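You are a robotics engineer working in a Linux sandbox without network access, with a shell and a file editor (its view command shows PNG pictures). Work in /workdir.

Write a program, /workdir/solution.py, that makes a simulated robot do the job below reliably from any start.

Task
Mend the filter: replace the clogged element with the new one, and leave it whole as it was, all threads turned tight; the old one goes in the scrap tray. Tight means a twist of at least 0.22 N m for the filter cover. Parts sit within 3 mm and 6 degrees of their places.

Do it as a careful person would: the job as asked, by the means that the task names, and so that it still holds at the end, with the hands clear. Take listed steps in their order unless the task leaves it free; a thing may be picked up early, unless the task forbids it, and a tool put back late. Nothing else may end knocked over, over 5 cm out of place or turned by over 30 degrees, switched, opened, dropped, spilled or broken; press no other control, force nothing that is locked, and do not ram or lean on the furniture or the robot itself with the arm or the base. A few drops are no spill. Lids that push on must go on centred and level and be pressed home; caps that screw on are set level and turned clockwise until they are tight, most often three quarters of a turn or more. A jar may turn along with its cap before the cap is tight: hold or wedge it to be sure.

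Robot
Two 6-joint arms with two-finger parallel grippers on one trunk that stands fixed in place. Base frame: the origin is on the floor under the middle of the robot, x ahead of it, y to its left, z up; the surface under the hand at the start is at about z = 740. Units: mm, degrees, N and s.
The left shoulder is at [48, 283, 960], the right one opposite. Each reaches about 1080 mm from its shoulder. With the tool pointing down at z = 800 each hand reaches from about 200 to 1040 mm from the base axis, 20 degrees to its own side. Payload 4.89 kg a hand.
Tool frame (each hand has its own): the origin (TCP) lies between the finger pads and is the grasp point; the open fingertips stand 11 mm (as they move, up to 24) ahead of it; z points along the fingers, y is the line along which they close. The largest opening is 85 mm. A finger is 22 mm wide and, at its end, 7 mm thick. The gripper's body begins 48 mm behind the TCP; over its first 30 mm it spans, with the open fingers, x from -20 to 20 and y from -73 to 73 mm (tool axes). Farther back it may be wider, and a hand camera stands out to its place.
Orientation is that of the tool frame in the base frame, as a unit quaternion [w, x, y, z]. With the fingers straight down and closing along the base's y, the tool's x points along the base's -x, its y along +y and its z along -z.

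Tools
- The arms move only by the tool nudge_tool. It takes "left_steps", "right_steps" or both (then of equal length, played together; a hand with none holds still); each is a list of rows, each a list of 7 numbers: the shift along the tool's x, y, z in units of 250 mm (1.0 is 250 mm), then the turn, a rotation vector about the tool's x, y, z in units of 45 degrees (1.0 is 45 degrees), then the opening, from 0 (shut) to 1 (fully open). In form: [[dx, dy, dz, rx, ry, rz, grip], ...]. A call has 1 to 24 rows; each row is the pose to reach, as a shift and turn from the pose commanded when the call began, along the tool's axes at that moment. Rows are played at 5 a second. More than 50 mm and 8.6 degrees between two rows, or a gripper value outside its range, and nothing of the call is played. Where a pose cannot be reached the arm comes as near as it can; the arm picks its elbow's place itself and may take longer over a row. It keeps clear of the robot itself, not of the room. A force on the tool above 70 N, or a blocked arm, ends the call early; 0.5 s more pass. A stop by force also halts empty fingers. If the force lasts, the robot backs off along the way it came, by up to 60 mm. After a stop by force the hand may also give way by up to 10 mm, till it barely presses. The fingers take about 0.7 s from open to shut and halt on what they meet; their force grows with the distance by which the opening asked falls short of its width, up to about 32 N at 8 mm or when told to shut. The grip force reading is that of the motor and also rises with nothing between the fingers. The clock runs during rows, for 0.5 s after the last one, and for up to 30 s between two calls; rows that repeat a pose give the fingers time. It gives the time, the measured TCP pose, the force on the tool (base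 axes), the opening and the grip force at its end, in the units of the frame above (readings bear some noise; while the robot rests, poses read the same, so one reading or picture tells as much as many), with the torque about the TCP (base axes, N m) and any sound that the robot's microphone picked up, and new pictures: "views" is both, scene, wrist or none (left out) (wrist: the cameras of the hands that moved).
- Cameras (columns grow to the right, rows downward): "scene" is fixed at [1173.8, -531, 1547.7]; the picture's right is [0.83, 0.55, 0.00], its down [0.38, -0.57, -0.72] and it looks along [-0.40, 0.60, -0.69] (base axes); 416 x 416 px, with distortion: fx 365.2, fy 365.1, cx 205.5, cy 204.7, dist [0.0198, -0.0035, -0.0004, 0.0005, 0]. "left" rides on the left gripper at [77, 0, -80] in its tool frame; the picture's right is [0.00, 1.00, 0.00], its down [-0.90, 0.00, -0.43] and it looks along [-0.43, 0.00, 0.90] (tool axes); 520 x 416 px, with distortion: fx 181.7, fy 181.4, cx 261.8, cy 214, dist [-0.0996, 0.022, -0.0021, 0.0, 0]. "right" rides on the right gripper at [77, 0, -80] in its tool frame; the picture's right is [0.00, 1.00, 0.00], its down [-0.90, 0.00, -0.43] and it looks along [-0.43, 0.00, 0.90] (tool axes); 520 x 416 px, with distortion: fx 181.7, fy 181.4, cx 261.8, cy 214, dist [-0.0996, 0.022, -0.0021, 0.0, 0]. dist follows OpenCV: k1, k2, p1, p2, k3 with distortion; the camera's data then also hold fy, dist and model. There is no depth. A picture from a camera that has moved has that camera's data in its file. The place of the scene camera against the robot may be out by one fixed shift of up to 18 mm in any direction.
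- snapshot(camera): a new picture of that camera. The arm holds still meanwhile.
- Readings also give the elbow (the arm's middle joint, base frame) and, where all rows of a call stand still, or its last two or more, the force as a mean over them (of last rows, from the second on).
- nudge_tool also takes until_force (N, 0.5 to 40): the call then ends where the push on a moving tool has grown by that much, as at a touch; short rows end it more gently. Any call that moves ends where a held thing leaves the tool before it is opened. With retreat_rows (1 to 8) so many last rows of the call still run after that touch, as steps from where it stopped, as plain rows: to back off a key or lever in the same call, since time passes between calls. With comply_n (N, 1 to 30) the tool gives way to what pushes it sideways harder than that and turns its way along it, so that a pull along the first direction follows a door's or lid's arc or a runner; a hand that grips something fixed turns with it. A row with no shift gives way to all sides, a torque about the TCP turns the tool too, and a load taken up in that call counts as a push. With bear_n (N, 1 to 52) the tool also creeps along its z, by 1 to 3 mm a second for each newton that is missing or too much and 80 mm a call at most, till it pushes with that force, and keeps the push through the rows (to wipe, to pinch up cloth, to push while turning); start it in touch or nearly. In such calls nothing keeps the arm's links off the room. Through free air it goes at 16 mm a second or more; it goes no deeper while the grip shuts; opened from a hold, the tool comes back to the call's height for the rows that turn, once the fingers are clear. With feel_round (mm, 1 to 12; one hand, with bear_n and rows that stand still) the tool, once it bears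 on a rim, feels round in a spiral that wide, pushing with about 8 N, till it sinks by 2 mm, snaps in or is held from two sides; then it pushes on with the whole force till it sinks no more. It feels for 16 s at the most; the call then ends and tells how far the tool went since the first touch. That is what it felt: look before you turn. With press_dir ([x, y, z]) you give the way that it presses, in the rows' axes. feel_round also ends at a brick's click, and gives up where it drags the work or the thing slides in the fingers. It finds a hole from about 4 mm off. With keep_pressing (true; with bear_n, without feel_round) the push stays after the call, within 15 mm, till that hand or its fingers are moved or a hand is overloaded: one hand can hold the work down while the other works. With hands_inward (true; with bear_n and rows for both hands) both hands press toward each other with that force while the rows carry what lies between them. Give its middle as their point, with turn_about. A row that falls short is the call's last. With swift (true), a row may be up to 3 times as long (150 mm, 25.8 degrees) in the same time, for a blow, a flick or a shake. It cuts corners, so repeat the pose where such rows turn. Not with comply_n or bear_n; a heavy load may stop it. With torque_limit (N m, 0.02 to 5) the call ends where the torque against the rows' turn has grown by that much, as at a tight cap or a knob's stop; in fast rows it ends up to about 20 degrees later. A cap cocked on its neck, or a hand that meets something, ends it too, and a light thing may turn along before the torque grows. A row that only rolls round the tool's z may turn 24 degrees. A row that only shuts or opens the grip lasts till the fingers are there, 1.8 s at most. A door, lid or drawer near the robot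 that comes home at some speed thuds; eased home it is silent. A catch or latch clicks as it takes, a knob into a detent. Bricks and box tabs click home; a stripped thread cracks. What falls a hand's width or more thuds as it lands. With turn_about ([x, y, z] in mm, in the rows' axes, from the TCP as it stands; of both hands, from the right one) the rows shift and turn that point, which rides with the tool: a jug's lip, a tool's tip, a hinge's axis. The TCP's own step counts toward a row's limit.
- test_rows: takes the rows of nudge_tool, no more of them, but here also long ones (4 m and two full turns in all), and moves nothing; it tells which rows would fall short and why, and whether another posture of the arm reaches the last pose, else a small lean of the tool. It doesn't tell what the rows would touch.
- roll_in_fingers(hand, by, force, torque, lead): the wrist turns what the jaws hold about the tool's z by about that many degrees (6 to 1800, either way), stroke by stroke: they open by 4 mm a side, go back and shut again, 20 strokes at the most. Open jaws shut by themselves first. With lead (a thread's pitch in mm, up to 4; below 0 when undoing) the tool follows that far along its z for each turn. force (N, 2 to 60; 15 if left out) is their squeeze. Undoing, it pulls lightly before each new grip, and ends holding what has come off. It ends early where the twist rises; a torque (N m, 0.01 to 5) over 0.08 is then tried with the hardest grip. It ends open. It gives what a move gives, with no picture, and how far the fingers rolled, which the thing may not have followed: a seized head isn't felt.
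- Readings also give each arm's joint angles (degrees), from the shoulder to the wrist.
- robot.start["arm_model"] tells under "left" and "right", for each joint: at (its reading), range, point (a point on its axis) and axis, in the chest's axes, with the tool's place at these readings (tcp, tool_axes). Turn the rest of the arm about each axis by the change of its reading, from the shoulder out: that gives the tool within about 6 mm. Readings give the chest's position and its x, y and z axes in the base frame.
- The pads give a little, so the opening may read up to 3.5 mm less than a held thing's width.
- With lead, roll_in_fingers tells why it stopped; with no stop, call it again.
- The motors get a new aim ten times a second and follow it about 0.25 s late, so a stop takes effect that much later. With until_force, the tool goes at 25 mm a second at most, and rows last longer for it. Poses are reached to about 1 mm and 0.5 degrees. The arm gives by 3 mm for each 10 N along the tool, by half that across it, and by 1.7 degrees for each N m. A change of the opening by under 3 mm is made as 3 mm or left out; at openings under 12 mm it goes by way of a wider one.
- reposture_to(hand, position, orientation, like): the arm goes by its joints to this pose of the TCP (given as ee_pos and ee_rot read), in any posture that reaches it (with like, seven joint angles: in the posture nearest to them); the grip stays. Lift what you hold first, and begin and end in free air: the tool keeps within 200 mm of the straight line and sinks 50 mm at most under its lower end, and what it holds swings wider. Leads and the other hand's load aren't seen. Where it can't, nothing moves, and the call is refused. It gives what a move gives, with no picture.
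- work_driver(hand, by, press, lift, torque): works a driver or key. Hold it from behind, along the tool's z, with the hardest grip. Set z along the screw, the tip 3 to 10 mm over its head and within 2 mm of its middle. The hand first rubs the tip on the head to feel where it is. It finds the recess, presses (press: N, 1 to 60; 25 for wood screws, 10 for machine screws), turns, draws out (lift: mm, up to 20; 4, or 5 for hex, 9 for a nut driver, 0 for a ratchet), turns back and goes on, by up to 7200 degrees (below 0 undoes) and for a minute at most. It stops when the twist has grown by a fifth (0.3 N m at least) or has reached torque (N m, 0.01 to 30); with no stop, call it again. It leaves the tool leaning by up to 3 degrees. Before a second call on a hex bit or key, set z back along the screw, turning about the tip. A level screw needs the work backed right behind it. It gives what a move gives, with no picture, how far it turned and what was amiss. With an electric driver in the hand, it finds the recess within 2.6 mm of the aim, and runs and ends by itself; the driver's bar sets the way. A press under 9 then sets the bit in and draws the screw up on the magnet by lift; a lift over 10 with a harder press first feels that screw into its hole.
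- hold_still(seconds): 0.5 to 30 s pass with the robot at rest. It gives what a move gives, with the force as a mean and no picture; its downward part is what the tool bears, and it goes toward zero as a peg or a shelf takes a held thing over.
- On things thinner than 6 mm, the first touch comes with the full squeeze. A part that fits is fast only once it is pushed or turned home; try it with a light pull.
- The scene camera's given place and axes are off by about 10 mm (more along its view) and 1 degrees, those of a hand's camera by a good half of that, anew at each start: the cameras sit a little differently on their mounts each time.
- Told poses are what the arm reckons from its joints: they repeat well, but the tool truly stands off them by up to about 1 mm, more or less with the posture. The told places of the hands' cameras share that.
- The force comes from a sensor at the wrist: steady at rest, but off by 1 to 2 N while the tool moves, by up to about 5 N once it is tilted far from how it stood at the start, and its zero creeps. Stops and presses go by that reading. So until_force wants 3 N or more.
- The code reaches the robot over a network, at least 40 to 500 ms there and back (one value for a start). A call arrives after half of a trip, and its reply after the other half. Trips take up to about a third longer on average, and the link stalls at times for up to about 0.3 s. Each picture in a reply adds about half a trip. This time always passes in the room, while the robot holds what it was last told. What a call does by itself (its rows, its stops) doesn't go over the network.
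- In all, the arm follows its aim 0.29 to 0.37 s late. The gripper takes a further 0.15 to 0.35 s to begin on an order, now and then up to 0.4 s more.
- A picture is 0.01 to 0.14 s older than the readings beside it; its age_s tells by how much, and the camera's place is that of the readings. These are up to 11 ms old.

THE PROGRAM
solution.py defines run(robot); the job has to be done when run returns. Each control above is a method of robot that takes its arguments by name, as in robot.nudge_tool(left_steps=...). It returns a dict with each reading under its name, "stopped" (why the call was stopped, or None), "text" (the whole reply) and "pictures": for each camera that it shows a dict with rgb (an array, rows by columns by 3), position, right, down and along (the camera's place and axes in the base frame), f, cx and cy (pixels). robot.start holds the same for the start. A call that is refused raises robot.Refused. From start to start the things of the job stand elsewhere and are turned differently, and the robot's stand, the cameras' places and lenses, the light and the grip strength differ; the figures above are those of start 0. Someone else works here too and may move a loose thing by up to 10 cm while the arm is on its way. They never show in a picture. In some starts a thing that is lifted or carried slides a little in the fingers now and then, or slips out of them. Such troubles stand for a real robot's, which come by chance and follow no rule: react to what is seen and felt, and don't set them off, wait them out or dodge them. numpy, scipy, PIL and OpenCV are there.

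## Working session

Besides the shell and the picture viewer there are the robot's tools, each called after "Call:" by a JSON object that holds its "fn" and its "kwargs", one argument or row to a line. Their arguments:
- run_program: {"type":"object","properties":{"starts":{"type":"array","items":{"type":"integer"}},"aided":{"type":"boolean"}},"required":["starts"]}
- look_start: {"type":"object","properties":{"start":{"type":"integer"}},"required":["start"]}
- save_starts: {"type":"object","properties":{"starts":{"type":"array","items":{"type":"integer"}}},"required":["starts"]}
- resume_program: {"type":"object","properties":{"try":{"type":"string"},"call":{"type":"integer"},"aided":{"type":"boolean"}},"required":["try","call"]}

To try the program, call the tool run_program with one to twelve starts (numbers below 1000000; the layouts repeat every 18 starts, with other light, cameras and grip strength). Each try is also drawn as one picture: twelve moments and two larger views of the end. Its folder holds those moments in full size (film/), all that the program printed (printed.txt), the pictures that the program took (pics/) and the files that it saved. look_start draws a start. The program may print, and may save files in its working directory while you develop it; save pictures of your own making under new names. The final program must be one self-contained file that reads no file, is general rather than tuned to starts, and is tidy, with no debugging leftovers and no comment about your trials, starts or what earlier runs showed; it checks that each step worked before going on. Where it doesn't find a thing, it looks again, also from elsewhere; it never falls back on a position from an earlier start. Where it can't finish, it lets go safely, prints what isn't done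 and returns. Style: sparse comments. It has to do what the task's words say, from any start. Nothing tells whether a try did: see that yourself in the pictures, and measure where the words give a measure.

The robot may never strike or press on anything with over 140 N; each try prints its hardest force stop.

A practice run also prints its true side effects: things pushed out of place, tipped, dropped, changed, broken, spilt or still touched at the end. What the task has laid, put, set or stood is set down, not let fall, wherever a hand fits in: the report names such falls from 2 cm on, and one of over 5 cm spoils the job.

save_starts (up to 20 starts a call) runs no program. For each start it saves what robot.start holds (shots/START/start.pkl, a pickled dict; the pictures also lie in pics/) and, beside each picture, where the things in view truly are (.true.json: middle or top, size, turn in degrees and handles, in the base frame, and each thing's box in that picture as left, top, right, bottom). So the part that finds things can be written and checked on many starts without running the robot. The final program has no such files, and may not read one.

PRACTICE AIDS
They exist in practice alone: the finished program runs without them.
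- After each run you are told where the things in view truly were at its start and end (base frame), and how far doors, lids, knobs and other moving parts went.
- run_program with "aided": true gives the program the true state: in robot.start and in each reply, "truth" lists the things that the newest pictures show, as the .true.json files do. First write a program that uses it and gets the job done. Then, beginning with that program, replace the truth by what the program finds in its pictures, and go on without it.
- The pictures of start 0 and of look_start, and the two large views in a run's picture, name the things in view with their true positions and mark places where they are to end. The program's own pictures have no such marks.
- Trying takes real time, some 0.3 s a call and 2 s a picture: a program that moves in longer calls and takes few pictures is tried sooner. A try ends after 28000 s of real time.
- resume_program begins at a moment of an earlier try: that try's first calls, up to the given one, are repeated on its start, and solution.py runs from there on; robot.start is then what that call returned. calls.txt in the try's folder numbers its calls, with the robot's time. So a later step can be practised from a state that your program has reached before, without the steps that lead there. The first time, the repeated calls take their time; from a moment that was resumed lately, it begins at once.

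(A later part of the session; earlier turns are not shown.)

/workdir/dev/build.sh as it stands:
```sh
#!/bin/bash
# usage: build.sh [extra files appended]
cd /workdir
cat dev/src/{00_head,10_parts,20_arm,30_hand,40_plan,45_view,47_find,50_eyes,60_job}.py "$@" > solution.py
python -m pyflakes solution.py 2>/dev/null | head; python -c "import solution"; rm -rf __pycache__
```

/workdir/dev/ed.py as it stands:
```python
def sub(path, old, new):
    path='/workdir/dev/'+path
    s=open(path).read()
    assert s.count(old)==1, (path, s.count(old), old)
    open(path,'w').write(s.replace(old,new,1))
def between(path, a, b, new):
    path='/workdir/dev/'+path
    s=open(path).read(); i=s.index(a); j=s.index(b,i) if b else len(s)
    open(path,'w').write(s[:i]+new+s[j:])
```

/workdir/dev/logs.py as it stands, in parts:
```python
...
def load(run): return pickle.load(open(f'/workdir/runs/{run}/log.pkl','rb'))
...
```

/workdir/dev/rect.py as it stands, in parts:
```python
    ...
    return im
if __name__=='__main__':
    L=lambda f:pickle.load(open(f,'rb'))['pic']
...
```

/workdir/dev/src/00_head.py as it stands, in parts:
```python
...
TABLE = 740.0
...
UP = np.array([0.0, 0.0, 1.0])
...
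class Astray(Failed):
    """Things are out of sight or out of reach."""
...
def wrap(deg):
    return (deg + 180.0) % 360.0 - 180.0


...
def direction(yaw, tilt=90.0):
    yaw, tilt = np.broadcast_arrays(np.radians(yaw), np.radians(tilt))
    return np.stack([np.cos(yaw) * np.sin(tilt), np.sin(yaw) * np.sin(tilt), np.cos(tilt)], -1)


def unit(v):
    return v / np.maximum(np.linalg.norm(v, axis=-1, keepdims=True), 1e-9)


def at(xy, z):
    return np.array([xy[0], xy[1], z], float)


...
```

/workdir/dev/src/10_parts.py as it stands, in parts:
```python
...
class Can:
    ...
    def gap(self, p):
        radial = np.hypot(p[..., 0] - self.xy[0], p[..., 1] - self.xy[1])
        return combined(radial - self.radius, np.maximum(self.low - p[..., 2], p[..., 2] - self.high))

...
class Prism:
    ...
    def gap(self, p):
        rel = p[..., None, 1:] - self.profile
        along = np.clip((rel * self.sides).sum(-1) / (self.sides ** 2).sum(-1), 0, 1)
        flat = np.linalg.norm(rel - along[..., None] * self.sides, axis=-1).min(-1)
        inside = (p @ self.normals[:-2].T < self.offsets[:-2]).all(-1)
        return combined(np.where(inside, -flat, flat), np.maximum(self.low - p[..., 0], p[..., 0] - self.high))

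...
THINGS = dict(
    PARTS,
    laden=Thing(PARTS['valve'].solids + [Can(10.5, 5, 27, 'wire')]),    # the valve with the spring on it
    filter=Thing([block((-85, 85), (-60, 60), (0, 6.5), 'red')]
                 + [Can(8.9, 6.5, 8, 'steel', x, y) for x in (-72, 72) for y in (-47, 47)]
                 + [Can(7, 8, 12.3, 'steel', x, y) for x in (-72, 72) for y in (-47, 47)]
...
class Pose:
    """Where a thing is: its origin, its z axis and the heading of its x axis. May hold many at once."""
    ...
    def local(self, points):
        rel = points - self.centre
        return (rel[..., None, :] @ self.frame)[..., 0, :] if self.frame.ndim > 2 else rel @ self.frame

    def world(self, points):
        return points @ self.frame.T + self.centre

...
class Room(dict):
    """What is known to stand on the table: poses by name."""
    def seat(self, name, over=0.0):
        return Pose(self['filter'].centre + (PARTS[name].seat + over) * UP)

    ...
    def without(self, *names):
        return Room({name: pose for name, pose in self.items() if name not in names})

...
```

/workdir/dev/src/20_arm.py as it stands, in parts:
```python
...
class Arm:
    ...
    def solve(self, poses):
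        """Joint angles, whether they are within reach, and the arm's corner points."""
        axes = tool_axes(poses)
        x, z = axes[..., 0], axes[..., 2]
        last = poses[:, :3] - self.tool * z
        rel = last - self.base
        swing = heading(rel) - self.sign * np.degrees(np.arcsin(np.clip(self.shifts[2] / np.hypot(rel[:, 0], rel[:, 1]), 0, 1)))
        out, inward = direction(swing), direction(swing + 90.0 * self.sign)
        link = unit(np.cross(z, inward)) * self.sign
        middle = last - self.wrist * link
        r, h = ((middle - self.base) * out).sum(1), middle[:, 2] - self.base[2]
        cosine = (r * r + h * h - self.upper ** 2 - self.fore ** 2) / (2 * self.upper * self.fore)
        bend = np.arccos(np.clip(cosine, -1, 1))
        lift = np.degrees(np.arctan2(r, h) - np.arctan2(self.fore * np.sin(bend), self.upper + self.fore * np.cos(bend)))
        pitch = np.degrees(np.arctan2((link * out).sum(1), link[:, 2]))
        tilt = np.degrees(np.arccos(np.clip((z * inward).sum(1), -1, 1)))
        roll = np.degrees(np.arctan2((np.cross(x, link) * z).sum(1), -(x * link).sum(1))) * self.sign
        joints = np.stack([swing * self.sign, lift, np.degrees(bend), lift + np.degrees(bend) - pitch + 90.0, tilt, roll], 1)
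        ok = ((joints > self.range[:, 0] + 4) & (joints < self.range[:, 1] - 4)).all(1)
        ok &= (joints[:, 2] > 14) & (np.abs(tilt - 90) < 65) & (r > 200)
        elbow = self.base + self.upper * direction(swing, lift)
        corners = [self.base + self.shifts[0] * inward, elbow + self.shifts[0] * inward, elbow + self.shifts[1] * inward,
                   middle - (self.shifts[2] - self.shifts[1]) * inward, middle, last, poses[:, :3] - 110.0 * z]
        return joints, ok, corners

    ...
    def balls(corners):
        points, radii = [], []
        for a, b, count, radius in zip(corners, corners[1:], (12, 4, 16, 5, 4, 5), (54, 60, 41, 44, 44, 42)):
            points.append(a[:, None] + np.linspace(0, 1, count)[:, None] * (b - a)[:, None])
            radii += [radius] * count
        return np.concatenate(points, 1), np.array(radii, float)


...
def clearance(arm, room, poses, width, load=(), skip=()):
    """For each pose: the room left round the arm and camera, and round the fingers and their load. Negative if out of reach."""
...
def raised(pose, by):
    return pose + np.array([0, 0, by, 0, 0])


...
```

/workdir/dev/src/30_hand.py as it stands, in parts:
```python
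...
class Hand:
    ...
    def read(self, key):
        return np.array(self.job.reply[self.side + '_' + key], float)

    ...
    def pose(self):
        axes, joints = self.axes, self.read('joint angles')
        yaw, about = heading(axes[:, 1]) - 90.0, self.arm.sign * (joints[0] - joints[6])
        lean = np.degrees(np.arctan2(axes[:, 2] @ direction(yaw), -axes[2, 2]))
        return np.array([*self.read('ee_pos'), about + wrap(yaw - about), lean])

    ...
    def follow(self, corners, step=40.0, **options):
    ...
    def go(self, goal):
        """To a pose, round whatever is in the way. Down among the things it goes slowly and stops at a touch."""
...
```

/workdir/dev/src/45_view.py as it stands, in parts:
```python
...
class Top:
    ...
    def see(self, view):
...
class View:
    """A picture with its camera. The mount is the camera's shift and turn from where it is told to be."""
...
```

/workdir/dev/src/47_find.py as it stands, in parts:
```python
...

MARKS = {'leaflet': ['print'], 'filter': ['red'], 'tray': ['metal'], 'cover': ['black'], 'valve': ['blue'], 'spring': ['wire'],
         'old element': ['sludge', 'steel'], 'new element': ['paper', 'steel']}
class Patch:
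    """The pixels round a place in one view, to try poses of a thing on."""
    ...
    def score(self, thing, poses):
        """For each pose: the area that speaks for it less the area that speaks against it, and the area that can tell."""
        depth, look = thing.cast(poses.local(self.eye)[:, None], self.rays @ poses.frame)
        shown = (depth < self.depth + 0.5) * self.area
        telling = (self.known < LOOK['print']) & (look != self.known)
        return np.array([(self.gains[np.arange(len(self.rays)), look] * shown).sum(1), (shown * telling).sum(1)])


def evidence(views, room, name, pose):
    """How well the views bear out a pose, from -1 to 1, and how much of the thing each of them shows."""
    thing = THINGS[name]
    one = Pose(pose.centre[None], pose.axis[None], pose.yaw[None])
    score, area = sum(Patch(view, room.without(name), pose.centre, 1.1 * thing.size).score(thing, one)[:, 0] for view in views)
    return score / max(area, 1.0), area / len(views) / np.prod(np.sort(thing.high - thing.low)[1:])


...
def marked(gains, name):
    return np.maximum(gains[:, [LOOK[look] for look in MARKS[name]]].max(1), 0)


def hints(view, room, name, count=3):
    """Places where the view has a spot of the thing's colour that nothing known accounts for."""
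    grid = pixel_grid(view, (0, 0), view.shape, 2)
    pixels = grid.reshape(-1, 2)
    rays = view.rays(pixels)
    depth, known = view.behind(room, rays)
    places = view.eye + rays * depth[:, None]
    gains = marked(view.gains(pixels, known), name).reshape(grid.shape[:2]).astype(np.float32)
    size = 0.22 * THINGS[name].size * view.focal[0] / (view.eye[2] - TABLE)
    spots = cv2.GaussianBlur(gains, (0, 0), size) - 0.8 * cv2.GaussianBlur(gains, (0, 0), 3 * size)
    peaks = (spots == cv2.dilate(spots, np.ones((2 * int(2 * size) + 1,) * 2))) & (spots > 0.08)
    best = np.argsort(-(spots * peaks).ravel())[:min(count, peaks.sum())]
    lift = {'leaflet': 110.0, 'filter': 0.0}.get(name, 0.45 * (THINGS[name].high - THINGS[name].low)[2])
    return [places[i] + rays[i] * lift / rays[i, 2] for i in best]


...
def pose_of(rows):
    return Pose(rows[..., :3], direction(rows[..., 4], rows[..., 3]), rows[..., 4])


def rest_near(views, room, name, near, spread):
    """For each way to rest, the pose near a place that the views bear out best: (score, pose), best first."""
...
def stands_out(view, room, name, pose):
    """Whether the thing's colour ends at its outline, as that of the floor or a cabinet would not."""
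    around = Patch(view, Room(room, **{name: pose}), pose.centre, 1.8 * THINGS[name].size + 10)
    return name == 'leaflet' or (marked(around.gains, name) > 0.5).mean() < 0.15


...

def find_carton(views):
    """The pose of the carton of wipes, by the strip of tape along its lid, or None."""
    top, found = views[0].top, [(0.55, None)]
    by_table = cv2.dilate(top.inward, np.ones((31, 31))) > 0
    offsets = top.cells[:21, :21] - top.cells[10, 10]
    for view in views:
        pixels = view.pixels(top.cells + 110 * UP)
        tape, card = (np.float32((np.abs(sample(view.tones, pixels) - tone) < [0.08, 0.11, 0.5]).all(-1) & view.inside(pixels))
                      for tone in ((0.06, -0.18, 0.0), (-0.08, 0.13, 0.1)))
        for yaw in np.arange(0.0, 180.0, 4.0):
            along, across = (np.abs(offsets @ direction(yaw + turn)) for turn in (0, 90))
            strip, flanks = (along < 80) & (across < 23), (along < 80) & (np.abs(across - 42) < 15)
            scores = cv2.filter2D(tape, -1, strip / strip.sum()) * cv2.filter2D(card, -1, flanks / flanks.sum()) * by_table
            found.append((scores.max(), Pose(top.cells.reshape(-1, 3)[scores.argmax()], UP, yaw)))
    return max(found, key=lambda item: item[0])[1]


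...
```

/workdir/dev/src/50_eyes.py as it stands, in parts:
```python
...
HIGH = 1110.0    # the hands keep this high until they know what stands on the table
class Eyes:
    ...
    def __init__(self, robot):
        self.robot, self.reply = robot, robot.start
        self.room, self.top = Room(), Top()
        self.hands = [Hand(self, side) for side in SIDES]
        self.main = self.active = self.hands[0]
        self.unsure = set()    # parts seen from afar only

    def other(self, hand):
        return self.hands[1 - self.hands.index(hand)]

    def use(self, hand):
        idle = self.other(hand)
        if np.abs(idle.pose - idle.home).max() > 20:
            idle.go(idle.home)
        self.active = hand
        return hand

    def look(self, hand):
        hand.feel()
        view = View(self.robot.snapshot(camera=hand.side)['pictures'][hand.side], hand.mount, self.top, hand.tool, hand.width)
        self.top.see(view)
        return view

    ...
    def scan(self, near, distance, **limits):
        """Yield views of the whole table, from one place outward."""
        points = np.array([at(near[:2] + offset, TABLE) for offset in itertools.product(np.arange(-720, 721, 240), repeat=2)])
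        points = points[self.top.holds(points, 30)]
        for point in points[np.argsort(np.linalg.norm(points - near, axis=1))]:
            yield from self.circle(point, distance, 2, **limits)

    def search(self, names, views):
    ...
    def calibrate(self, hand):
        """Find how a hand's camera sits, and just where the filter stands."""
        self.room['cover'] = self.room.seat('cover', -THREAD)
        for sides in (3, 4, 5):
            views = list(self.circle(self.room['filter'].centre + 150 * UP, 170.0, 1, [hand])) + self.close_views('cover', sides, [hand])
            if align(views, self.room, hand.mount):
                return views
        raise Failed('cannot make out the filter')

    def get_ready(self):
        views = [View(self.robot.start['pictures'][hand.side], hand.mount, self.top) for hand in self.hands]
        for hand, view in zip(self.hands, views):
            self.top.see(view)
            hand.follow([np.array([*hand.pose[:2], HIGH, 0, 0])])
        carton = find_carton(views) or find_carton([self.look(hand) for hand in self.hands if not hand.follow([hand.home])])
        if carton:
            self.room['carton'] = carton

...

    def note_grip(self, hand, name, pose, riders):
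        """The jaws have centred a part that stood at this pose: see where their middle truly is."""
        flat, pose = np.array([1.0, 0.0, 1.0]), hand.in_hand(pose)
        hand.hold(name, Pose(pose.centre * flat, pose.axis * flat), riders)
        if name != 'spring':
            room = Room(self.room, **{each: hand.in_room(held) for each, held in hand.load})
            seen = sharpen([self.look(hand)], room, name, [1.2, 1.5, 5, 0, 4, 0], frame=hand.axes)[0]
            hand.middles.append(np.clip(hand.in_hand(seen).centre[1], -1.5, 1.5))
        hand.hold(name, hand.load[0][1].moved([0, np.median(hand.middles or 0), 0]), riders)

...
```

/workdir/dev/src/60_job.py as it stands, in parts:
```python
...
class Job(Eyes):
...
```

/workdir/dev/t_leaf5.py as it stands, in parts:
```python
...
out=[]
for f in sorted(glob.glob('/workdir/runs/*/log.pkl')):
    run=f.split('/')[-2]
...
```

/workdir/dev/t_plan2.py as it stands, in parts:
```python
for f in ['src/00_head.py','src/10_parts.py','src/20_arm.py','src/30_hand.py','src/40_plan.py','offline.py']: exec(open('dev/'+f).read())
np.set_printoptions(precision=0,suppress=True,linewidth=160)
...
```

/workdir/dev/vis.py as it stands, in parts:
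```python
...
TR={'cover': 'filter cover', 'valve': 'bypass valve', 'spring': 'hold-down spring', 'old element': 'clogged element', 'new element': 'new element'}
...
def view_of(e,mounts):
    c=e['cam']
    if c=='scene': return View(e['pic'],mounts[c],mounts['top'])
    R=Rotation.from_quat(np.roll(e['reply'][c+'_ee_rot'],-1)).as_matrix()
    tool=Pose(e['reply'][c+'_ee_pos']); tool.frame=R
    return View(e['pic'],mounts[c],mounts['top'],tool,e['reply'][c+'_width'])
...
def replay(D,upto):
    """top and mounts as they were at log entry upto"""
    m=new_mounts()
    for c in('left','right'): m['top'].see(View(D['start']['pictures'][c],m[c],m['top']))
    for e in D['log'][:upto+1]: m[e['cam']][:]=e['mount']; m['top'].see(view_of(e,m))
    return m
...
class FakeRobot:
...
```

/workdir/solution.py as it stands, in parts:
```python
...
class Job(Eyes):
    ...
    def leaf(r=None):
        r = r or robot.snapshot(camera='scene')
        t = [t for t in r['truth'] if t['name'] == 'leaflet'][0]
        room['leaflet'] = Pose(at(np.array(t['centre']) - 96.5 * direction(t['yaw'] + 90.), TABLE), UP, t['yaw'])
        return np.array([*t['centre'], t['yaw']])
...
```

```bash
cd /workdir; cat > dev/e9.py <<'EOF'


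def run(robot):
    np.set_printoptions(precision=0, suppress=True, linewidth=200)
    job = Job(robot); room = job.room
    T = {t['name']: t for t in robot.start['truth']}
    room['filter'] = Pose(at(T['filter cover']['centre'], TABLE), UP, 90.); room['cover'] = room.seat('cover', -6)
    room['new element'] = Pose(T['new element']['centre'])
    t = T['scrap tray']; room['tray'] = Pose(at(t.get('centre', t.get('top')), TABLE), UP, t['yaw'])
    room['carton'] = Pose(room['filter'].centre + [-340, 470, 0], UP, 84)
    t = T['leaflet']; leaf = room['leaflet'] = Pose(at(np.array(t['centre']) - 96.5 * direction(t['yaw'] + 90.), TABLE), UP, t['yaw'])
    edge = leaf.world(np.array([(x, 134, 265) for x in np.arange(-210., 211, 2)]))
    for h in job.hands: h.follow([np.array([*h.pose[:2], HIGH, 0, 0])]); h.follow([h.home])
    for h in job.hands:
        a = h.arm
        for swing in np.arange(-16., 32, 4):
            line = []
            for lift in np.arange(62., 82, 0.5):
                s = swing * a.sign; out, inward = direction(s), direction(s + 90 * a.sign)
                middle = a.base + a.upper * direction(s, lift) + a.fore * direction(s, lift + 22)
                line.append([*(middle + a.wrist * out * 0 + a.shifts[2] * 0), s, 0])
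            line = np.array(line)
            c = a.solve(np.array([[800., -a.sign * 300, 900, 0, 0]])); j0, c0 = c[0][0], c[2]
            s0 = j0[0] * a.sign; rel = np.array([800., -a.sign * 300, 900]) - c0[4][0]
            off = np.array([rel @ direction(s0), rel @ direction(s0 + 90), rel[2]])
            side = (c0[4][0] - a.base) @ direction(s0 + 90)
            line[:, :3] += off[0] * direction(s) + (off[1] + side) * direction(s + 90) + off[2] * UP
            j, ok, c = a.solve(line); L, r = a.balls(c)
            g = (THINGS['leaflet'].solids[0].gap(leaf.local(L)) - r).min(1)
            keep = ok & (np.min(clearance(a, room.without('leaflet'), line, 85.), 0) > 12) & (line[:, 2] > 765)
            keep = np.cumprod(keep).astype(bool) & (g < 55) & (g > -15)
            if keep.sum() < 4 or g[keep].min() > 35: continue
            try: job.use(h).go(raised(line[0], 40))
            except Bumped as e: print(e); continue
            h.follow([line[keep][0]], 10.)
            hit = False
            for k in np.flatnonzero(keep):
                try: h.follow([line[k]])
                except Bumped as e: print(str(e)[:90])
                dz = h.read('elbow')[2] - c[1][k][2]
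                if dz > 5: hit = True; break
            jm, _, cm = a.solve(h.pose[None]); e = at(cm[1][0], h.read('elbow')[2])
            Lm, r = a.balls(cm); Lm = Lm[0] + (e[2] - cm[1][0][2]) * UP; gm = THINGS['leaflet'].solids[0].gap(leaf.local(Lm)) - r
            b = gm.argmin(); q = edge[np.linalg.norm(edge - Lm[b], axis=1).argmin()] - e
            along, inward = unit(cm[1][0] - cm[0][0]), unit(cm[1][0] - cm[2][0])
            print(h.side, swing, 'HIT ' if hit else 'free', 'ball', b, 'gap %.0f' % gm[b], 'along/in/below', np.array([q @ along, q @ inward, abs(q @ np.cross(along, inward))]), 'dz %.0f' % dz, 'lift %.0f' % h.read('joint angles')[1])
            h.follow([raised(line[0], 40)], 15.)
        h.follow([raised(h.pose, max(0, 1000 - h.pose[2]))])
EOF
dev/build.sh dev/e9.py
```

```text
(no output)
```

Call:
{"fn": "run_program", "kwargs": {
  "starts": [6,9,10,17],
  "aided": true
}}

```text
start 6: the program ran to its end; ended at 13 s after 6 calls; force stops 0; side effects: none; picture: runs/032_start6/film.png
truly, at the start (base frame, mm): new element middle [666.0, 224.0, 780.0], turned -142.0 degrees; filter cover middle [770.0, 60.0, 848.0], turned 90.0 degrees; scrap tray top [760.0, -190.0, 744.0], turned 92.0 degrees; leaflet middle [477.0, 13.0, 873.0], turned 91.0 degrees; wipes carton middle [430.0, 530.0, 795.0], turned 84.0 degrees; scrap tray middle [760.0, -190.0, 756.0], turned 92.0 degrees
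truly, at the end (base frame, mm): new element middle [666.0, 224.0, 780.0], turned -142.0 degrees; filter cover middle [770.0, 60.0, 848.0], turned 90.0 degrees; scrap tray top [760.0, -190.0, 744.0], turned 92.0 degrees; wipes carton middle [430.0, 530.0, 795.0], turned 84.0 degrees
no free way for the left hand
no free way for the left hand
no free way for the left hand
no free way for the left hand
no free way for the left hand
no free way for the left hand
no free way for the left hand
no free way for the right hand
no free way for the right hand
no free way for the right hand
no free way for the right hand
no free way for the right hand

start 9: the program ran to its end; ended at 12 s after 6 calls; force stops 0; side effects: none; picture: runs/032_start9/film.png
truly, at the start (base frame, mm): new element middle [804.0, 163.0, 780.0], turned 162.0 degrees; filter cover middle [820.0, -40.0, 848.0], turned 90.0 degrees; scrap tray top [810.0, -290.0, 744.0], turned 92.0 degrees; leaflet middle [567.0, -87.0, 873.0], turned 80.0 degrees; wipes carton middle [480.0, 430.0, 795.0], turned 84.0 degrees; scrap tray middle [810.0, -290.0, 756.0], turned 92.0 degrees
truly, at the end (base frame, mm): new element middle [804.0, 163.0, 780.0], turned 162.0 degrees; filter cover middle [820.0, -40.0, 848.0], turned 90.0 degrees; scrap tray top [810.0, -290.0, 744.0], turned 92.0 degrees; wipes carton middle [480.0, 430.0, 795.0], turned 84.0 degrees
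no free way for the right hand
no free way for the right hand
no free way for the right hand
no free way for the right hand
no free way for the right hand
no free way for the right hand
no free way for the right hand

start 10: the program ran to its end; ended at 11 s after 6 calls; force stops 0; side effects: none; picture: runs/032_start10/film.png
truly, at the start (base frame, mm): new element middle [998.0, 264.0, 780.0], turned 110.0 degrees; filter cover middle [820.0, 60.0, 848.0], turned 90.0 degrees; scrap tray top [810.0, -190.0, 744.0], turned 92.0 degrees; leaflet middle [582.0, 72.0, 873.0], turned 101.0 degrees; scrap tray middle [810.0, -190.0, 756.0], turned 92.0 degrees; wipes carton middle [480.0, 530.0, 795.0], turned 84.0 degrees
truly, at the end (base frame, mm): new element middle [998.0, 264.0, 780.0], turned 110.0 degrees; filter cover middle [820.0, 60.0, 848.0], turned 90.0 degrees; scrap tray top [810.0, -190.0, 744.0], turned 92.0 degrees; wipes carton middle [480.0, 530.0, 795.0], turned 84.0 degrees
no free way for the left hand
no free way for the left hand
no free way for the left hand
no free way for the left hand
no free way for the left hand
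no free way for the left hand
no free way for the left hand

start 17: the program ran to its end; ended at 11 s after 6 calls; force stops 0; side effects: none; picture: runs/032_start17/film.png
truly, at the start (base frame, mm): new element middle [812.0, 352.0, 780.0], turned -100.0 degrees; filter cover middle [870.0, 110.0, 848.0], turned 90.0 degrees; scrap tray top [860.0, -140.0, 744.0], turned 92.0 degrees; wipes carton middle [530.0, 580.0, 795.0], turned 84.0 degrees; leaflet middle [641.0, 170.0, 873.0], turned 89.0 degrees; scrap tray middle [860.0, -140.0, 756.0], turned 92.0 degrees
truly, at the end (base frame, mm): new element middle [812.0, 352.0, 780.0], turned -100.0 degrees; filter cover middle [870.0, 110.0, 848.0], turned 90.0 degrees; scrap tray top [860.0, -140.0, 744.0], turned 92.0 degrees; wipes carton middle [530.0, 580.0, 795.0], turned 84.0 degrees
no free way for the left hand
no free way for the left hand
no free way for the left hand
no free way for the left hand
no free way for the left hand
```

```bash
cd /workdir; sed -i 's/job.use(h).go(raised(line\[0\], 40))/job.use(h).go(line[0])/; s/h.follow(\[raised(line\[0\], 40)\], 15.)/h.follow([line[0]], 15.)/; s/        h.follow(\[raised(h.pose, max(0, 1000 - h.pose\[2\]))\])/        pass/' dev/e9.py; dev/build.sh dev/e9.py
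```

```text
(no output)
```

Call:
{"fn": "run_program", "kwargs": {
  "starts": [6,9,10,17],
  "aided": true
}}

```text
start 6: the program ran to its end; ended at 251 s after 173 calls; force stops 0; side effects: none; picture: runs/033_start6/film.png
truly, at the start (base frame, mm): new element middle [666.0, 224.0, 780.0], turned -142.0 degrees; filter cover middle [770.0, 60.0, 848.0], turned 90.0 degrees; scrap tray top [760.0, -190.0, 744.0], turned 92.0 degrees; leaflet middle [477.0, 13.0, 873.0], turned 91.0 degrees; wipes carton middle [430.0, 530.0, 795.0], turned 84.0 degrees; scrap tray middle [760.0, -190.0, 756.0], turned 92.0 degrees
truly, at the end (base frame, mm): new element middle [666.0, 224.0, 780.0], turned -142.0 degrees; filter cover middle [770.0, 60.0, 848.0], turned 90.0 degrees; scrap tray top [760.0, -190.0, 744.0], turned 92.0 degrees; scrap tray middle [760.0, -190.0, 756.0], turned 92.0 degrees; wipes carton middle [430.0, 530.0, 795.0], turned 84.0 degrees; leaflet middle [483.0, 1.0, 873.0], turned 92.0 degrees
stopped in row 1 (left hand): the arm was blocked (upper arm on something outside); the co
left 0.0 free ball 10 gap 26 along/in/below [-50.  61.  51.] dz 4 lift 75
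stopped in row 1 (left hand): the arm was blocked (upper arm on something outside); the co
stopped in row 1 (left hand): the arm was blocked (upper arm on something outside); the co
left 4.0 HIT  ball 10 gap 19 along/in/below [-39.  32.  66.] dz 5 lift 74
stopped in row 1 (left hand): the arm was blocked (upper arm on something outside); the co
left 8.0 HIT  ball 12 gap 24 along/in/below [-31.   6.  78.] dz 8 lift 72
stopped in row 1 (left hand): the arm was blocked (upper arm on something outside); the co
left 12.0 HIT  ball 12 gap 26 along/in/below [-18.  -3.  84.] dz 14 lift 72
left 16.0 free ball 13 gap 36 along/in/below [-17. -48.  95.] dz 2 lift 71
left 24.0 free ball 14 gap 17 along/in/below [  0. -98.  76.] dz -3 lift 74
left 28.0 HIT  ball 15 gap 42 along/in/below [ -10. -140.  101.] dz 5 lift 70
stopped in row 1 (right hand): the arm was blocked (upper arm on something outside); the c
right 4.0 HIT  ball 12 gap 40 along/in/below [-32.  58.  75.] dz 12 lift 73
stopped in row 1 (right hand): the arm was blocked (upper arm on something outside); the c
right 8.0 HIT  ball 12 gap 28 along/in/below [-20.  29.  81.] dz 14 lift 72
stopped in row 1 (right hand): the arm was blocked (upper arm on something outside); the c
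right 12.0 HIT  ball 12 gap 27 along/in/below [-11.   1.  86.] dz 16 lift 72
stopped in row 1 (right hand): the arm was blocked (upper arm on something outside); the c
right 16.0 HIT  ball 13 gap 24 along/in/below [ -1. -30.  82.] dz 17 lift 73
right 20.0 free ball 13 gap 7 along/in/below [ 11. -52.  66.] dz -1 lift 76

start 9: the program ran to its end; ended at 178 s after 112 calls; force stops 0; side effects: none; picture: runs/033_start9/film.png
truly, at the start (base frame, mm): new element middle [804.0, 163.0, 780.0], turned 162.0 degrees; filter cover middle [820.0, -40.0, 848.0], turned 90.0 degrees; scrap tray top [810.0, -290.0, 744.0], turned 92.0 degrees; leaflet middle [567.0, -87.0, 873.0], turned 80.0 degrees; wipes carton middle [480.0, 430.0, 795.0], turned 84.0 degrees; scrap tray middle [810.0, -290.0, 756.0], turned 92.0 degrees
truly, at the end (base frame, mm): new element middle [804.0, 163.0, 780.0], turned 162.0 degrees; filter cover middle [820.0, -40.0, 848.0], turned 90.0 degrees; scrap tray top [810.0, -290.0, 744.0], turned 92.0 degrees; leaflet middle [602.0, -82.0, 873.0], turned 85.0 degrees; wipes carton middle [480.0, 430.0, 795.0], turned 84.0 degrees; scrap tray middle [810.0, -290.0, 756.0], turned 92.0 degrees
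stopped in row 1 (right hand): the arm was blocked (upper arm on something outside); the c
right -8.0 HIT  ball 12 gap 38 along/in/below [-20.  57.  77.] dz 15 lift 73
stopped in row 1 (right hand): the arm was blocked (upper arm on something outside); the c
right -4.0 HIT  ball 12 gap 32 along/in/below [-9. 25. 88.] dz 22 lift 72
stopped in row 1 (right hand): the arm was blocked (upper arm on something outside); the c
right 0.0 HIT  ball 12 gap 22 along/in/below [ 3. -6. 81.] dz 19 lift 73
right 4.0 free ball 13 gap 4 along/in/below [ 15. -36.  61.] dz -2 lift 76
right 8.0 HIT  ball 13 gap 16 along/in/below [ 23. -57.  71.] dz 5 lift 75
right 12.0 free ball 14 gap 13 along/in/below [ 24. -98.  68.] dz 2 lift 76
right 24.0 free ball 20 gap 26 along/in/below [  65. -122.  100.] dz 5 lift 73

start 10: the program ran to its end; ended at 122 s after 86 calls; force stops 0; side effects: none; picture: runs/033_start10/film.png
truly, at the start (base frame, mm): new element middle [998.0, 264.0, 780.0], turned 110.0 degrees; filter cover middle [820.0, 60.0, 848.0], turned 90.0 degrees; scrap tray top [810.0, -190.0, 744.0], turned 92.0 degrees; leaflet middle [582.0, 72.0, 873.0], turned 101.0 degrees; scrap tray middle [810.0, -190.0, 756.0], turned 92.0 degrees; wipes carton middle [480.0, 530.0, 795.0], turned 84.0 degrees
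truly, at the end (base frame, mm): new element middle [998.0, 264.0, 780.0], turned 110.0 degrees; filter cover middle [820.0, 60.0, 848.0], turned 90.0 degrees; scrap tray top [810.0, -190.0, 744.0], turned 92.0 degrees; scrap tray middle [810.0, -190.0, 756.0], turned 92.0 degrees; leaflet middle [595.0, 56.0, 873.0], turned 101.0 degrees
left -8.0 free ball 12 gap 30 along/in/below [-6. 71. 55.] dz -3 lift 76
left -4.0 free ball 12 gap 32 along/in/below [ 3. 42. 82.] dz 2 lift 73
left 0.0 free ball 12 gap 11 along/in/below [17. 11. 68.] dz -3 lift 75
left 4.0 free ball 12 gap 22 along/in/below [ 28. -13.  76.] dz 5 lift 75
left 8.0 free ball 13 gap 14 along/in/below [ 34. -52.  65.] dz -3 lift 76
left 24.0 free ball 20 gap 26 along/in/below [  73. -127.  102.] dz 1 lift 73
left 28.0 HIT  ball 21 gap 53 along/in/below [  89. -132.  141.] dz 5 lift 70

start 17: the program ran to its end; ended at 86 s after 61 calls; force stops 0; side effects: none; picture: runs/033_start17/film.png
truly, at the start (base frame, mm): new element middle [812.0, 352.0, 780.0], turned -100.0 degrees; filter cover middle [870.0, 110.0, 848.0], turned 90.0 degrees; scrap tray top [860.0, -140.0, 744.0], turned 92.0 degrees; wipes carton middle [530.0, 580.0, 795.0], turned 84.0 degrees; leaflet middle [641.0, 170.0, 873.0], turned 89.0 degrees; scrap tray middle [860.0, -140.0, 756.0], turned 92.0 degrees
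truly, at the end (base frame, mm): new element middle [812.0, 352.0, 780.0], turned -100.0 degrees; filter cover middle [870.0, 110.0, 848.0], turned 90.0 degrees; scrap tray top [860.0, -140.0, 744.0], turned 92.0 degrees; scrap tray middle [860.0, -140.0, 756.0], turned 92.0 degrees; leaflet middle [641.0, 170.0, 873.0], turned 89.0 degrees
left 0.0 free ball 21 gap 11 along/in/below [116. -98.  92.] dz 2 lift 76
left 4.0 free ball 22 gap 4 along/in/below [ 118. -131.   94.] dz 0 lift 75
left 20.0 free ball 23 gap 13 along/in/below [ 147. -129.  120.] dz 2 lift 74
left 24.0 HIT  ball 24 gap 50 along/in/below [ 153. -127.  164.] dz 5 lift 70
left 28.0 free ball 24 gap 14 along/in/below [ 180. -132.  131.] dz -1 lift 74
```

```bash
cd /workdir/dev; cat ed.py; python - <<'EOF'
from ed import *
sub('src/20_arm.py', """        corners = [self.base + self.shifts[0] * inward, elbow + self.shifts[0] * inward, elbow + self.shifts[1] * inward,
""", """        corners = [(self.base + elbow) / 2 + self.shifts[0] * inward, elbow + self.shifts[0] * inward, elbow + self.shifts[1] * inward,
""")
sub('src/20_arm.py', "(12, 4, 16, 5, 4, 5), (54, 60, 41, 44, 44, 42)", "(6, 4, 16, 5, 4, 5), (92, 60, 43, 44, 44, 42)")
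sub('src/47_find.py', '''def find_carton(views):''', '''def find_leaflet(views):
    """The pose of the leaflet, wherever it stands on the table, or None. One view may show just a corner of it."""
    top, thing = views[0].top, THINGS['leaflet']
    places = top.cells[::6, ::6][top.inward[::6, ::6] > 0]
    rows = np.array([(*place, 0, yaw) for place in places for yaw in range(30, 151, 20)])
    patches = [Patch(view, Room(), places.mean(0), 900.0, 500) for view in views]
    scores = sum(patch.score(thing, pose_of(rows))[0] for patch in patches)
    fits = [rest_near(views, Room(), 'leaflet', row[:3], 40.0)[0][1] for row in rows[np.argsort(-scores)[:3]]]
    pose = max(fits, key=lambda fit: np.prod(evidence(views, Room(), 'leaflet', fit)))
    return pose


def find_carton(views):''')
EOF
cat > t_leaf2.py <<'EOF'
from vis import *
import os,time
def true_leaf(D):
    T={}
    for e in D['log'][:9][::-1]: T.update(e['truth'])
    T.update({t['name']:t for t in D['start'].get('truth',[])})
    t=T['leaflet']; return Pose(at(np.array(t['centre'])-96.5*direction(t['yaw']+90.),TABLE),UP,t['yaw'])
def first_views(D):
    m=replay(D,0); J=Job(FakeRobot(D['start']))
    return [View(D['start']['pictures'][h.side],np.zeros(6),m['top'],h.tool,h.width) for h in J.hands]+[view_of(D['log'][0],m)]
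if __name__=='__main__':
  seen=set()
  for f in sorted(glob.glob('/workdir/runs/*/log.pkl'))[::-1]:
    run=f.split('/')[-2]
    if run<'018': continue
    D=load(run); t=true_leaf(D); V=first_views(D); t0=time.time()
    out=[]
    for vs in (V,):
        p=find_leaflet(vs); out.append('%3.0f %3.0f q %.2f %.2f'%(np.linalg.norm(p.centre-t.centre),wrap(p.yaw-t.yaw),*evidence(vs,Room(),'leaflet',p))+' each '+' '.join('%.2f'%evidence([v],Room(),'leaflet',p)[0] for v in vs))
    print(run,*out,'%.1fs'%(time.time()-t0),flush=True)
EOF
timeout 500 python t_leaf2.py | paste - - 
```

```text
def sub(path, old, new):
    path='/workdir/dev/'+path
    s=open(path).read()
    assert s.count(old)==1, (path, s.count(old), old)
    open(path,'w').write(s.replace(old,new,1))
def between(path, a, b, new):
    path='/workdir/dev/'+path
    s=open(path).read(); i=s.index(a); j=s.index(b,i) if b else len(s)
    open(path,'w').write(s[:i]+new+s[j:])
029_start9   8  -0 q 0.86 0.64 each 1.00 0.80 0.81 0.7s	029_start7   4   3 q 0.84 0.59 each 0.90 0.91 0.68 0.7s
029_start3   7  -2 q 0.89 0.60 each 0.87 0.91 0.87 0.6s	029_start17   4   1 q 0.84 0.62 each 0.88 0.94 0.72 0.6s
029_start16  12  -1 q 0.79 0.49 each 0.88 0.85 0.64 0.6s	029_start13   9  -0 q 0.76 0.63 each 0.79 0.84 0.61 0.5s
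029_start11   8   1 q 0.78 0.65 each 0.78 0.91 0.58 0.6s	029_start0  12   1 q 0.73 0.81 each 0.86 0.60 0.73 0.6s
028_start8   8  -2 q 0.81 0.46 each 0.78 0.90 0.71 0.6s	028_start6   8  -0 q 0.85 0.59 each 0.91 0.88 0.69 0.6s
028_start5   2  -0 q 0.84 0.54 each 0.82 0.93 0.74 0.7s	028_start2   7  -1 q 0.76 0.74 each 0.92 0.59 0.86 0.6s
028_start15   4  -1 q 0.79 0.65 each 0.87 0.80 0.70 0.6s	028_start12  12  -2 q 0.76 0.51 each 0.85 0.72 0.65 0.6s
028_start10   7  -1 q 0.83 0.66 each 0.80 0.88 0.82 0.5s	028_start1   5   0 q 0.70 0.65 each 0.73 0.74 0.60 0.5s
027_start7   5   0 q 0.83 0.59 each 0.82 0.89 0.76 0.6s	027_start4  13   4 q 0.89 0.59 each 0.93 0.88 0.86 0.5s
027_start3   6  -2 q 0.87 0.60 each 0.90 0.86 0.86 0.6s	027_start17   7  -0 q 0.83 0.61 each 0.85 0.94 0.74 0.7s
027_start14   7   4 q 0.82 0.51 each 0.87 0.79 0.73 0.7s	027_start13  15  -1 q 0.77 0.62 each 0.79 0.84 0.64 0.8s
027_start10   8   0 q 0.84 0.66 each 0.82 0.90 0.80 0.6s	027_start0  14   2 q 0.76 0.81 each 0.90 0.60 0.79 0.6s
026_start9   8  -0 q 0.87 0.65 each 1.00 0.82 0.80 0.7s	026_start15   4  -1 q 0.79 0.65 each 0.87 0.80 0.68 0.7s
026_start14   8   1 q 0.78 0.53 each 0.77 0.76 0.84 0.7s	026_start13   8  -2 q 0.77 0.62 each 0.76 0.87 0.63 0.6s
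026_start12   7  -0 q 0.78 0.50 each 0.86 0.75 0.67 0.6s	026_start10   9   0 q 0.83 0.67 each 0.81 0.88 0.80 0.7s
024_start9   9   1 q 0.84 0.66 each 1.00 0.82 0.72 0.7s	024_start8   7  -1 q 0.82 0.46 each 0.77 0.92 0.74 0.5s
024_start7   4   1 q 0.82 0.58 each 0.86 0.89 0.67 0.6s	024_start6   5  -1 q 0.86 0.58 each 0.96 0.87 0.67 0.5s
024_start11  14  -0 q 0.78 0.49 each 0.78 0.89 0.62 0.6s	024_start10  11  -2 q 0.83 0.67 each 0.82 0.85 0.82 0.5s
023_start5   3  -1 q 0.85 0.52 each 0.83 0.94 0.74 0.5s	023_start4   5   0 q 0.86 0.59 each 0.92 0.89 0.75 0.6s
023_start3   7  -1 q 0.87 0.59 each 0.89 0.89 0.81 0.6s	023_start2   7  -2 q 0.77 0.72 each 0.90 0.65 0.83 0.5s
023_start1   3   1 q 0.72 0.64 each 0.79 0.71 0.64 0.6s	023_start0  11  -3 q 0.75 0.81 each 0.75 0.76 0.74 0.5s
022_start25   4  -0 q 0.88 0.56 each 0.98 0.92 0.73 0.6s	022_start22   6   0 q 0.82 0.54 each 0.93 0.73 0.77 0.6s
022_start21  17  -0 q 0.66 0.66 each 0.51 0.84 0.71 0.6s	022_start18   7   1 q 0.82 0.75 each 0.78 0.92 0.77 0.6s
022_start17   5   1 q 0.84 0.62 each 0.88 0.92 0.74 0.7s	022_start16   7  -1 q 0.81 0.49 each 0.88 0.85 0.68 0.6s
022_start13  10  -1 q 0.78 0.62 each 0.75 0.87 0.70 0.5s	022_start12   6  -0 q 0.79 0.45 each 0.84 0.78 0.66 0.5s
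020_start9   6  -0 q 0.85 0.61 each 1.00 0.81 0.76 0.6s	020_start16  10  -0 q 0.80 0.49 each 0.88 0.85 0.67 0.6s
020_start15   4  -1 q 0.78 0.62 each 0.87 0.79 0.62 0.6s	020_start14   8   6 q 0.78 0.62 each 0.86 0.75 0.67 0.5s
020_start13   7  -1 q 0.83 0.60 each 0.88 0.87 0.69 0.6s	020_start12   7  -1 q 0.78 0.45 each 0.85 0.77 0.65 0.8s
019_start9   6  -1 q 0.85 0.62 each 1.00 0.81 0.76 0.7s	019_start8   8  -1 q 0.81 0.47 each 0.77 0.90 0.74 0.6s
019_start7   2   2 q 0.81 0.59 each 0.85 0.88 0.68 0.7s	019_start6   7  -0 q 0.84 0.58 each 0.92 0.88 0.62 0.6s
019_start5   3  -1 q 0.85 0.52 each 0.83 0.94 0.74 0.6s	019_start2  11  -4 q 0.75 0.72 each 0.79 0.65 0.84 0.6s
019_start11  14  -0 q 0.78 0.51 each 0.78 0.89 0.62 0.6s	019_start10   7  -1 q 0.84 0.66 each 0.80 0.87 0.83 0.6s
018_start4   9   1 q 0.87 0.59 each 0.92 0.90 0.75 0.5s	018_start3   5  -2 q 0.89 0.58 each 0.93 0.88 0.85 0.6s
018_start1   2   0 q 0.70 0.64 each 0.73 0.71 0.63 0.7s	018_start0  14   1 q 0.76 0.80 each 0.86 0.65 0.78 0.7s
```

```bash
cd /workdir/dev; sed -i 's/for vs in (V,):/for vs in (V[:2],):/' t_leaf2.py; timeout 500 python t_leaf2.py | awk '{print $1,$2,$3,$5,$6}' | paste - - - - - ; ls ../shots 2>/dev/null | wc -l; ls ../shots | head -50 | tr '\n' ' '
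```

```text
029_start9 9 -1 0.89 0.70	029_start7 4 3 0.89 0.64	029_start3 6 -0 0.89 0.68	029_start17 5 1 0.90 0.60	029_start16 6 -2 0.86 0.50
029_start13 5 0 0.84 0.68	029_start11 7 1 0.84 0.75	029_start0 12 2 0.76 0.90	028_start8 4 1 0.86 0.52	028_start6 8 1 0.92 0.68
028_start5 4 -0 0.89 0.59	028_start2 5 -1 0.72 0.77	028_start15 3 0 0.81 0.71	028_start12 8 0 0.82 0.56	028_start10 9 1 0.85 0.70
028_start1 12 -0 0.77 0.71	027_start7 4 3 0.89 0.64	027_start4 6 0 0.92 0.65	027_start3 6 -0 0.89 0.68	027_start17 5 1 0.90 0.60
027_start14 8 3 0.84 0.61	027_start13 5 0 0.84 0.68	027_start10 9 1 0.85 0.70	027_start0 12 2 0.76 0.90	026_start9 9 -1 0.89 0.70
026_start15 3 0 0.81 0.71	026_start14 8 3 0.84 0.61	026_start13 5 0 0.84 0.68	026_start12 8 0 0.82 0.56	026_start10 9 1 0.85 0.70
024_start9 9 -1 0.89 0.70	024_start8 4 1 0.86 0.52	024_start7 4 3 0.89 0.64	024_start6 8 1 0.92 0.68	024_start11 12 1 0.80 0.59
024_start10 9 1 0.85 0.70	023_start5 4 -0 0.89 0.59	023_start4 6 0 0.92 0.65	023_start3 6 -0 0.89 0.68	023_start2 5 -1 0.72 0.77
023_start1 12 -0 0.77 0.71	023_start0 12 2 0.76 0.90	022_start25 3 1 0.94 0.61	022_start22 6 -0 0.84 0.58	022_start21 16 1 0.65 0.72
022_start18 9 -0 0.86 0.79	022_start17 5 1 0.90 0.60	022_start16 6 -2 0.86 0.50	022_start13 5 0 0.84 0.68	022_start12 4 0 0.81 0.55
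020_start9 9 -1 0.89 0.70	020_start16 6 -2 0.86 0.50	020_start15 3 0 0.81 0.71	020_start14 9 5 0.82 0.69	020_start13 5 0 0.84 0.68
020_start12 4 0 0.81 0.55	019_start9 9 -1 0.89 0.70	019_start8 4 1 0.86 0.52	019_start7 4 3 0.89 0.64	019_start6 8 1 0.92 0.68
019_start5 4 -0 0.89 0.59	019_start2 5 -1 0.72 0.77	019_start11 12 1 0.80 0.59	019_start10 9 1 0.85 0.70	018_start4 6 0 0.92 0.65
018_start3 6 -0 0.89 0.68	018_start1 12 -0 0.77 0.71	018_start0 12 2 0.76 0.90		
18
0 1 10 11 12 13 14 15 16 17 2 3 4 5 6 7 8 9 
```

```bash
cd /workdir/dev; python - <<'EOF'
from ed import *
sub('src/47_find.py', """    pose = max(fits, key=lambda fit: np.prod(evidence(views, Room(), 'leaflet', fit)))
    return pose
""", """    pose = max(fits, key=lambda fit: np.prod(evidence(views, Room(), 'leaflet', fit)))
    quality, shown = evidence(views, Room(), 'leaflet', pose)
    return pose if quality > 0.5 and shown > 0.25 else None
""")
sub('src/47_find.py', """    top, thing = views[0].top, THINGS['leaflet']
    places""", """    top = views[0].top
    places""")
sub('src/47_find.py', """    patches = [Patch(view, Room(), places.mean(0), 900.0, 500) for view in views]
    scores = sum(patch.score(thing, pose_of(rows))[0] for patch in patches)
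""", """    scores = sum(Patch(view, Room(), places.mean(0), 900.0, 500).score(THINGS['leaflet'], pose_of(rows))[0] for view in views)
""")
sub('src/47_find.py', "MARKS = {'leaflet': ['print'], 'filter'", "MARKS = {'filter'")
sub('src/47_find.py', """    lift = {'leaflet': 110.0, 'filter': 0.0}.get(name, 0.45 * (THINGS[name].high - THINGS[name].low)[2])
""", """    lift = 0.0 if name == 'filter' else 0.45 * (THINGS[name].high - THINGS[name].low)[2]
""")
sub('src/47_find.py', "    return name == 'leaflet' or (marked(", "    return (marked(")
between('src/50_eyes.py', "    def get_ready(self):", "    def note_grip(", '''    def overview(self):
        return self.scan(self.top.cells[self.top.inward > 0].mean(0), HIGH - TABLE, lowest=HIGH - 1)

    def get_ready(self):
        """Find the tall things that the arms have to keep clear of. Gives the views that show them."""
        views = [View(self.robot.start['pictures'][hand.side], hand.mount, self.top, hand.tool, hand.width) for hand in self.hands]
        for hand, view in zip(self.hands, views):
            self.top.see(view)
            hand.follow([np.array([*hand.pose[:2], HIGH, 0, 0])])
        if find_carton(views) is None:
            for hand in self.hands:
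                hand.follow([hand.home])
                views.append(self.look(hand))
        for further in itertools.chain([[]], ([view] for view in self.overview())):
            views += further
            found = {'leaflet': find_leaflet(views), 'carton': find_carton(views)}
            self.room.update({name: pose for name, pose in found.items() if pose is not None})
            if 'leaflet' in self.room:
                return views
        raise Astray(['leaflet'], 'cannot find')

    def survey(self):
        self.search(['filter'], self.overview())
        self.main = min(self.hands, key=lambda hand: np.linalg.norm((hand.arm.base - self.room['filter'].centre)[:2]))
        views = self.calibrate(self.other(self.main)) + self.calibrate(self.main)
        self.room['leaflet'] = rest_near(self.first_views + views, self.room, 'leaflet', self.room['leaflet'].centre, 20.0)[0][1]
        for name in ('tray', 'new element'):
            self.search([name], itertools.chain(views[::-1], self.scan(self.room['filter'].centre, 250.0)))
        self.room.update({name: self.room.seat(name) for name in ('old element', 'valve', 'spring')})

''')
sub('src/50_eyes.py', "        self.unsure = set()    # parts seen from afar only\n", "        self.first_views = []\n        self.unsure = set()    # parts seen from afar only\n")
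sub('src/50_eyes.py', '''        """Find the tall things that the arms have to keep clear of. Gives the views that show them."""
        views = [View(self.robot.start['pictures'][hand.side], hand.mount, self.top, hand.tool, hand.width) for hand in self.hands]
''', '''        """Find the tall things that the arms have to keep clear of."""
        views, pictures = self.first_views, self.robot.start['pictures']
        views += [View(pictures[hand.side], hand.mount, self.top, hand.tool, hand.width) for hand in self.hands]
''')
sub('src/50_eyes.py', "                return views\n        raise Astray(['leaflet']", "                return\n        raise Astray(['leaflet']")
EOF
cat > t_moved.py <<'EOF'
from vis import *
for f in sorted(glob.glob('/workdir/runs/*/log.pkl')):
    run=f.split('/')[-2]
    if run<'017': continue
    D=load(run); last={t['name']:(np.array(t.get('centre',t.get('top')))[:2],0,'start') for t in D['start'].get('truth',[])}
    tr=open(f'/workdir/runs/{run}/trace.txt').read().split('\n')
    acts=[(float(l.split()[0]),l) for l in tr if ' take ' in l or '!!' in l or 'roll_out' in l]
    inv={v:k for k,v in TR.items()}
    for e in D['log']:
        for n,t in e['truth'].items():
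            c=np.array(t.get('centre',t.get('top')))[:2]
            if n in last and np.linalg.norm(c-last[n][0])>8 and n not in('hold-down spring',):
                mine=inv.get(n,'zzz'); t0=last[n][1]
                takes=[a for a,l in acts if a<=e['t'] and (('take '+mine) in l or ('roll_out '+mine) in l)]
                others=[a for a,l in acts if ' take ' in l and mine not in l]
                busy=takes and not any(takes[-1]<a<=t0 for a in others)
                if not busy: print(run,n,last[n],'->',c,round(e['t']),e['tag'])
            last[n]=(c,round(e['t']),e['tag'])
EOF
python t_moved.py | cut -c1-200
```

```text
019_start10 leaflet (array([582.,  72.]), 223, 'examine new element') -> [590.  71.] 233 examine new element
024_start10 leaflet (array([582.,  72.]), 250, '') -> [649.  77.] 266 examine cover
024_start9 leaflet (array([567., -87.]), 1053, 'install cover/bring_near cover/take cover right/note_grip cover') -> [ 546. -105.] 1073 examine cover
026_start10 leaflet (array([582.,  72.]), 734, 'check') -> [588.  65.] 1148 check
026_start14 wipes carton (array([530., 531.]), 738, 'examine cover') -> [530. 542.] 801 examine cover
029_start3 leaflet (array([622., 156.]), 294, 'bring_near cover/take cover left/note_grip cover') -> [613. 153.] 347 
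029_start3 leaflet (array([613., 153.]), 367, "search ['cover']/examine cover") -> [597. 181.] 411 bring_near valve/take valve right
029_start3 leaflet (array([597., 181.]), 885, 'examine valve') -> [616. 225.] 952 install valve/insert  left/check_grip
029_start3 leaflet (array([616., 225.]), 1618, 'examine cover') -> [636. 207.] 1644 install cover/take cover left
```

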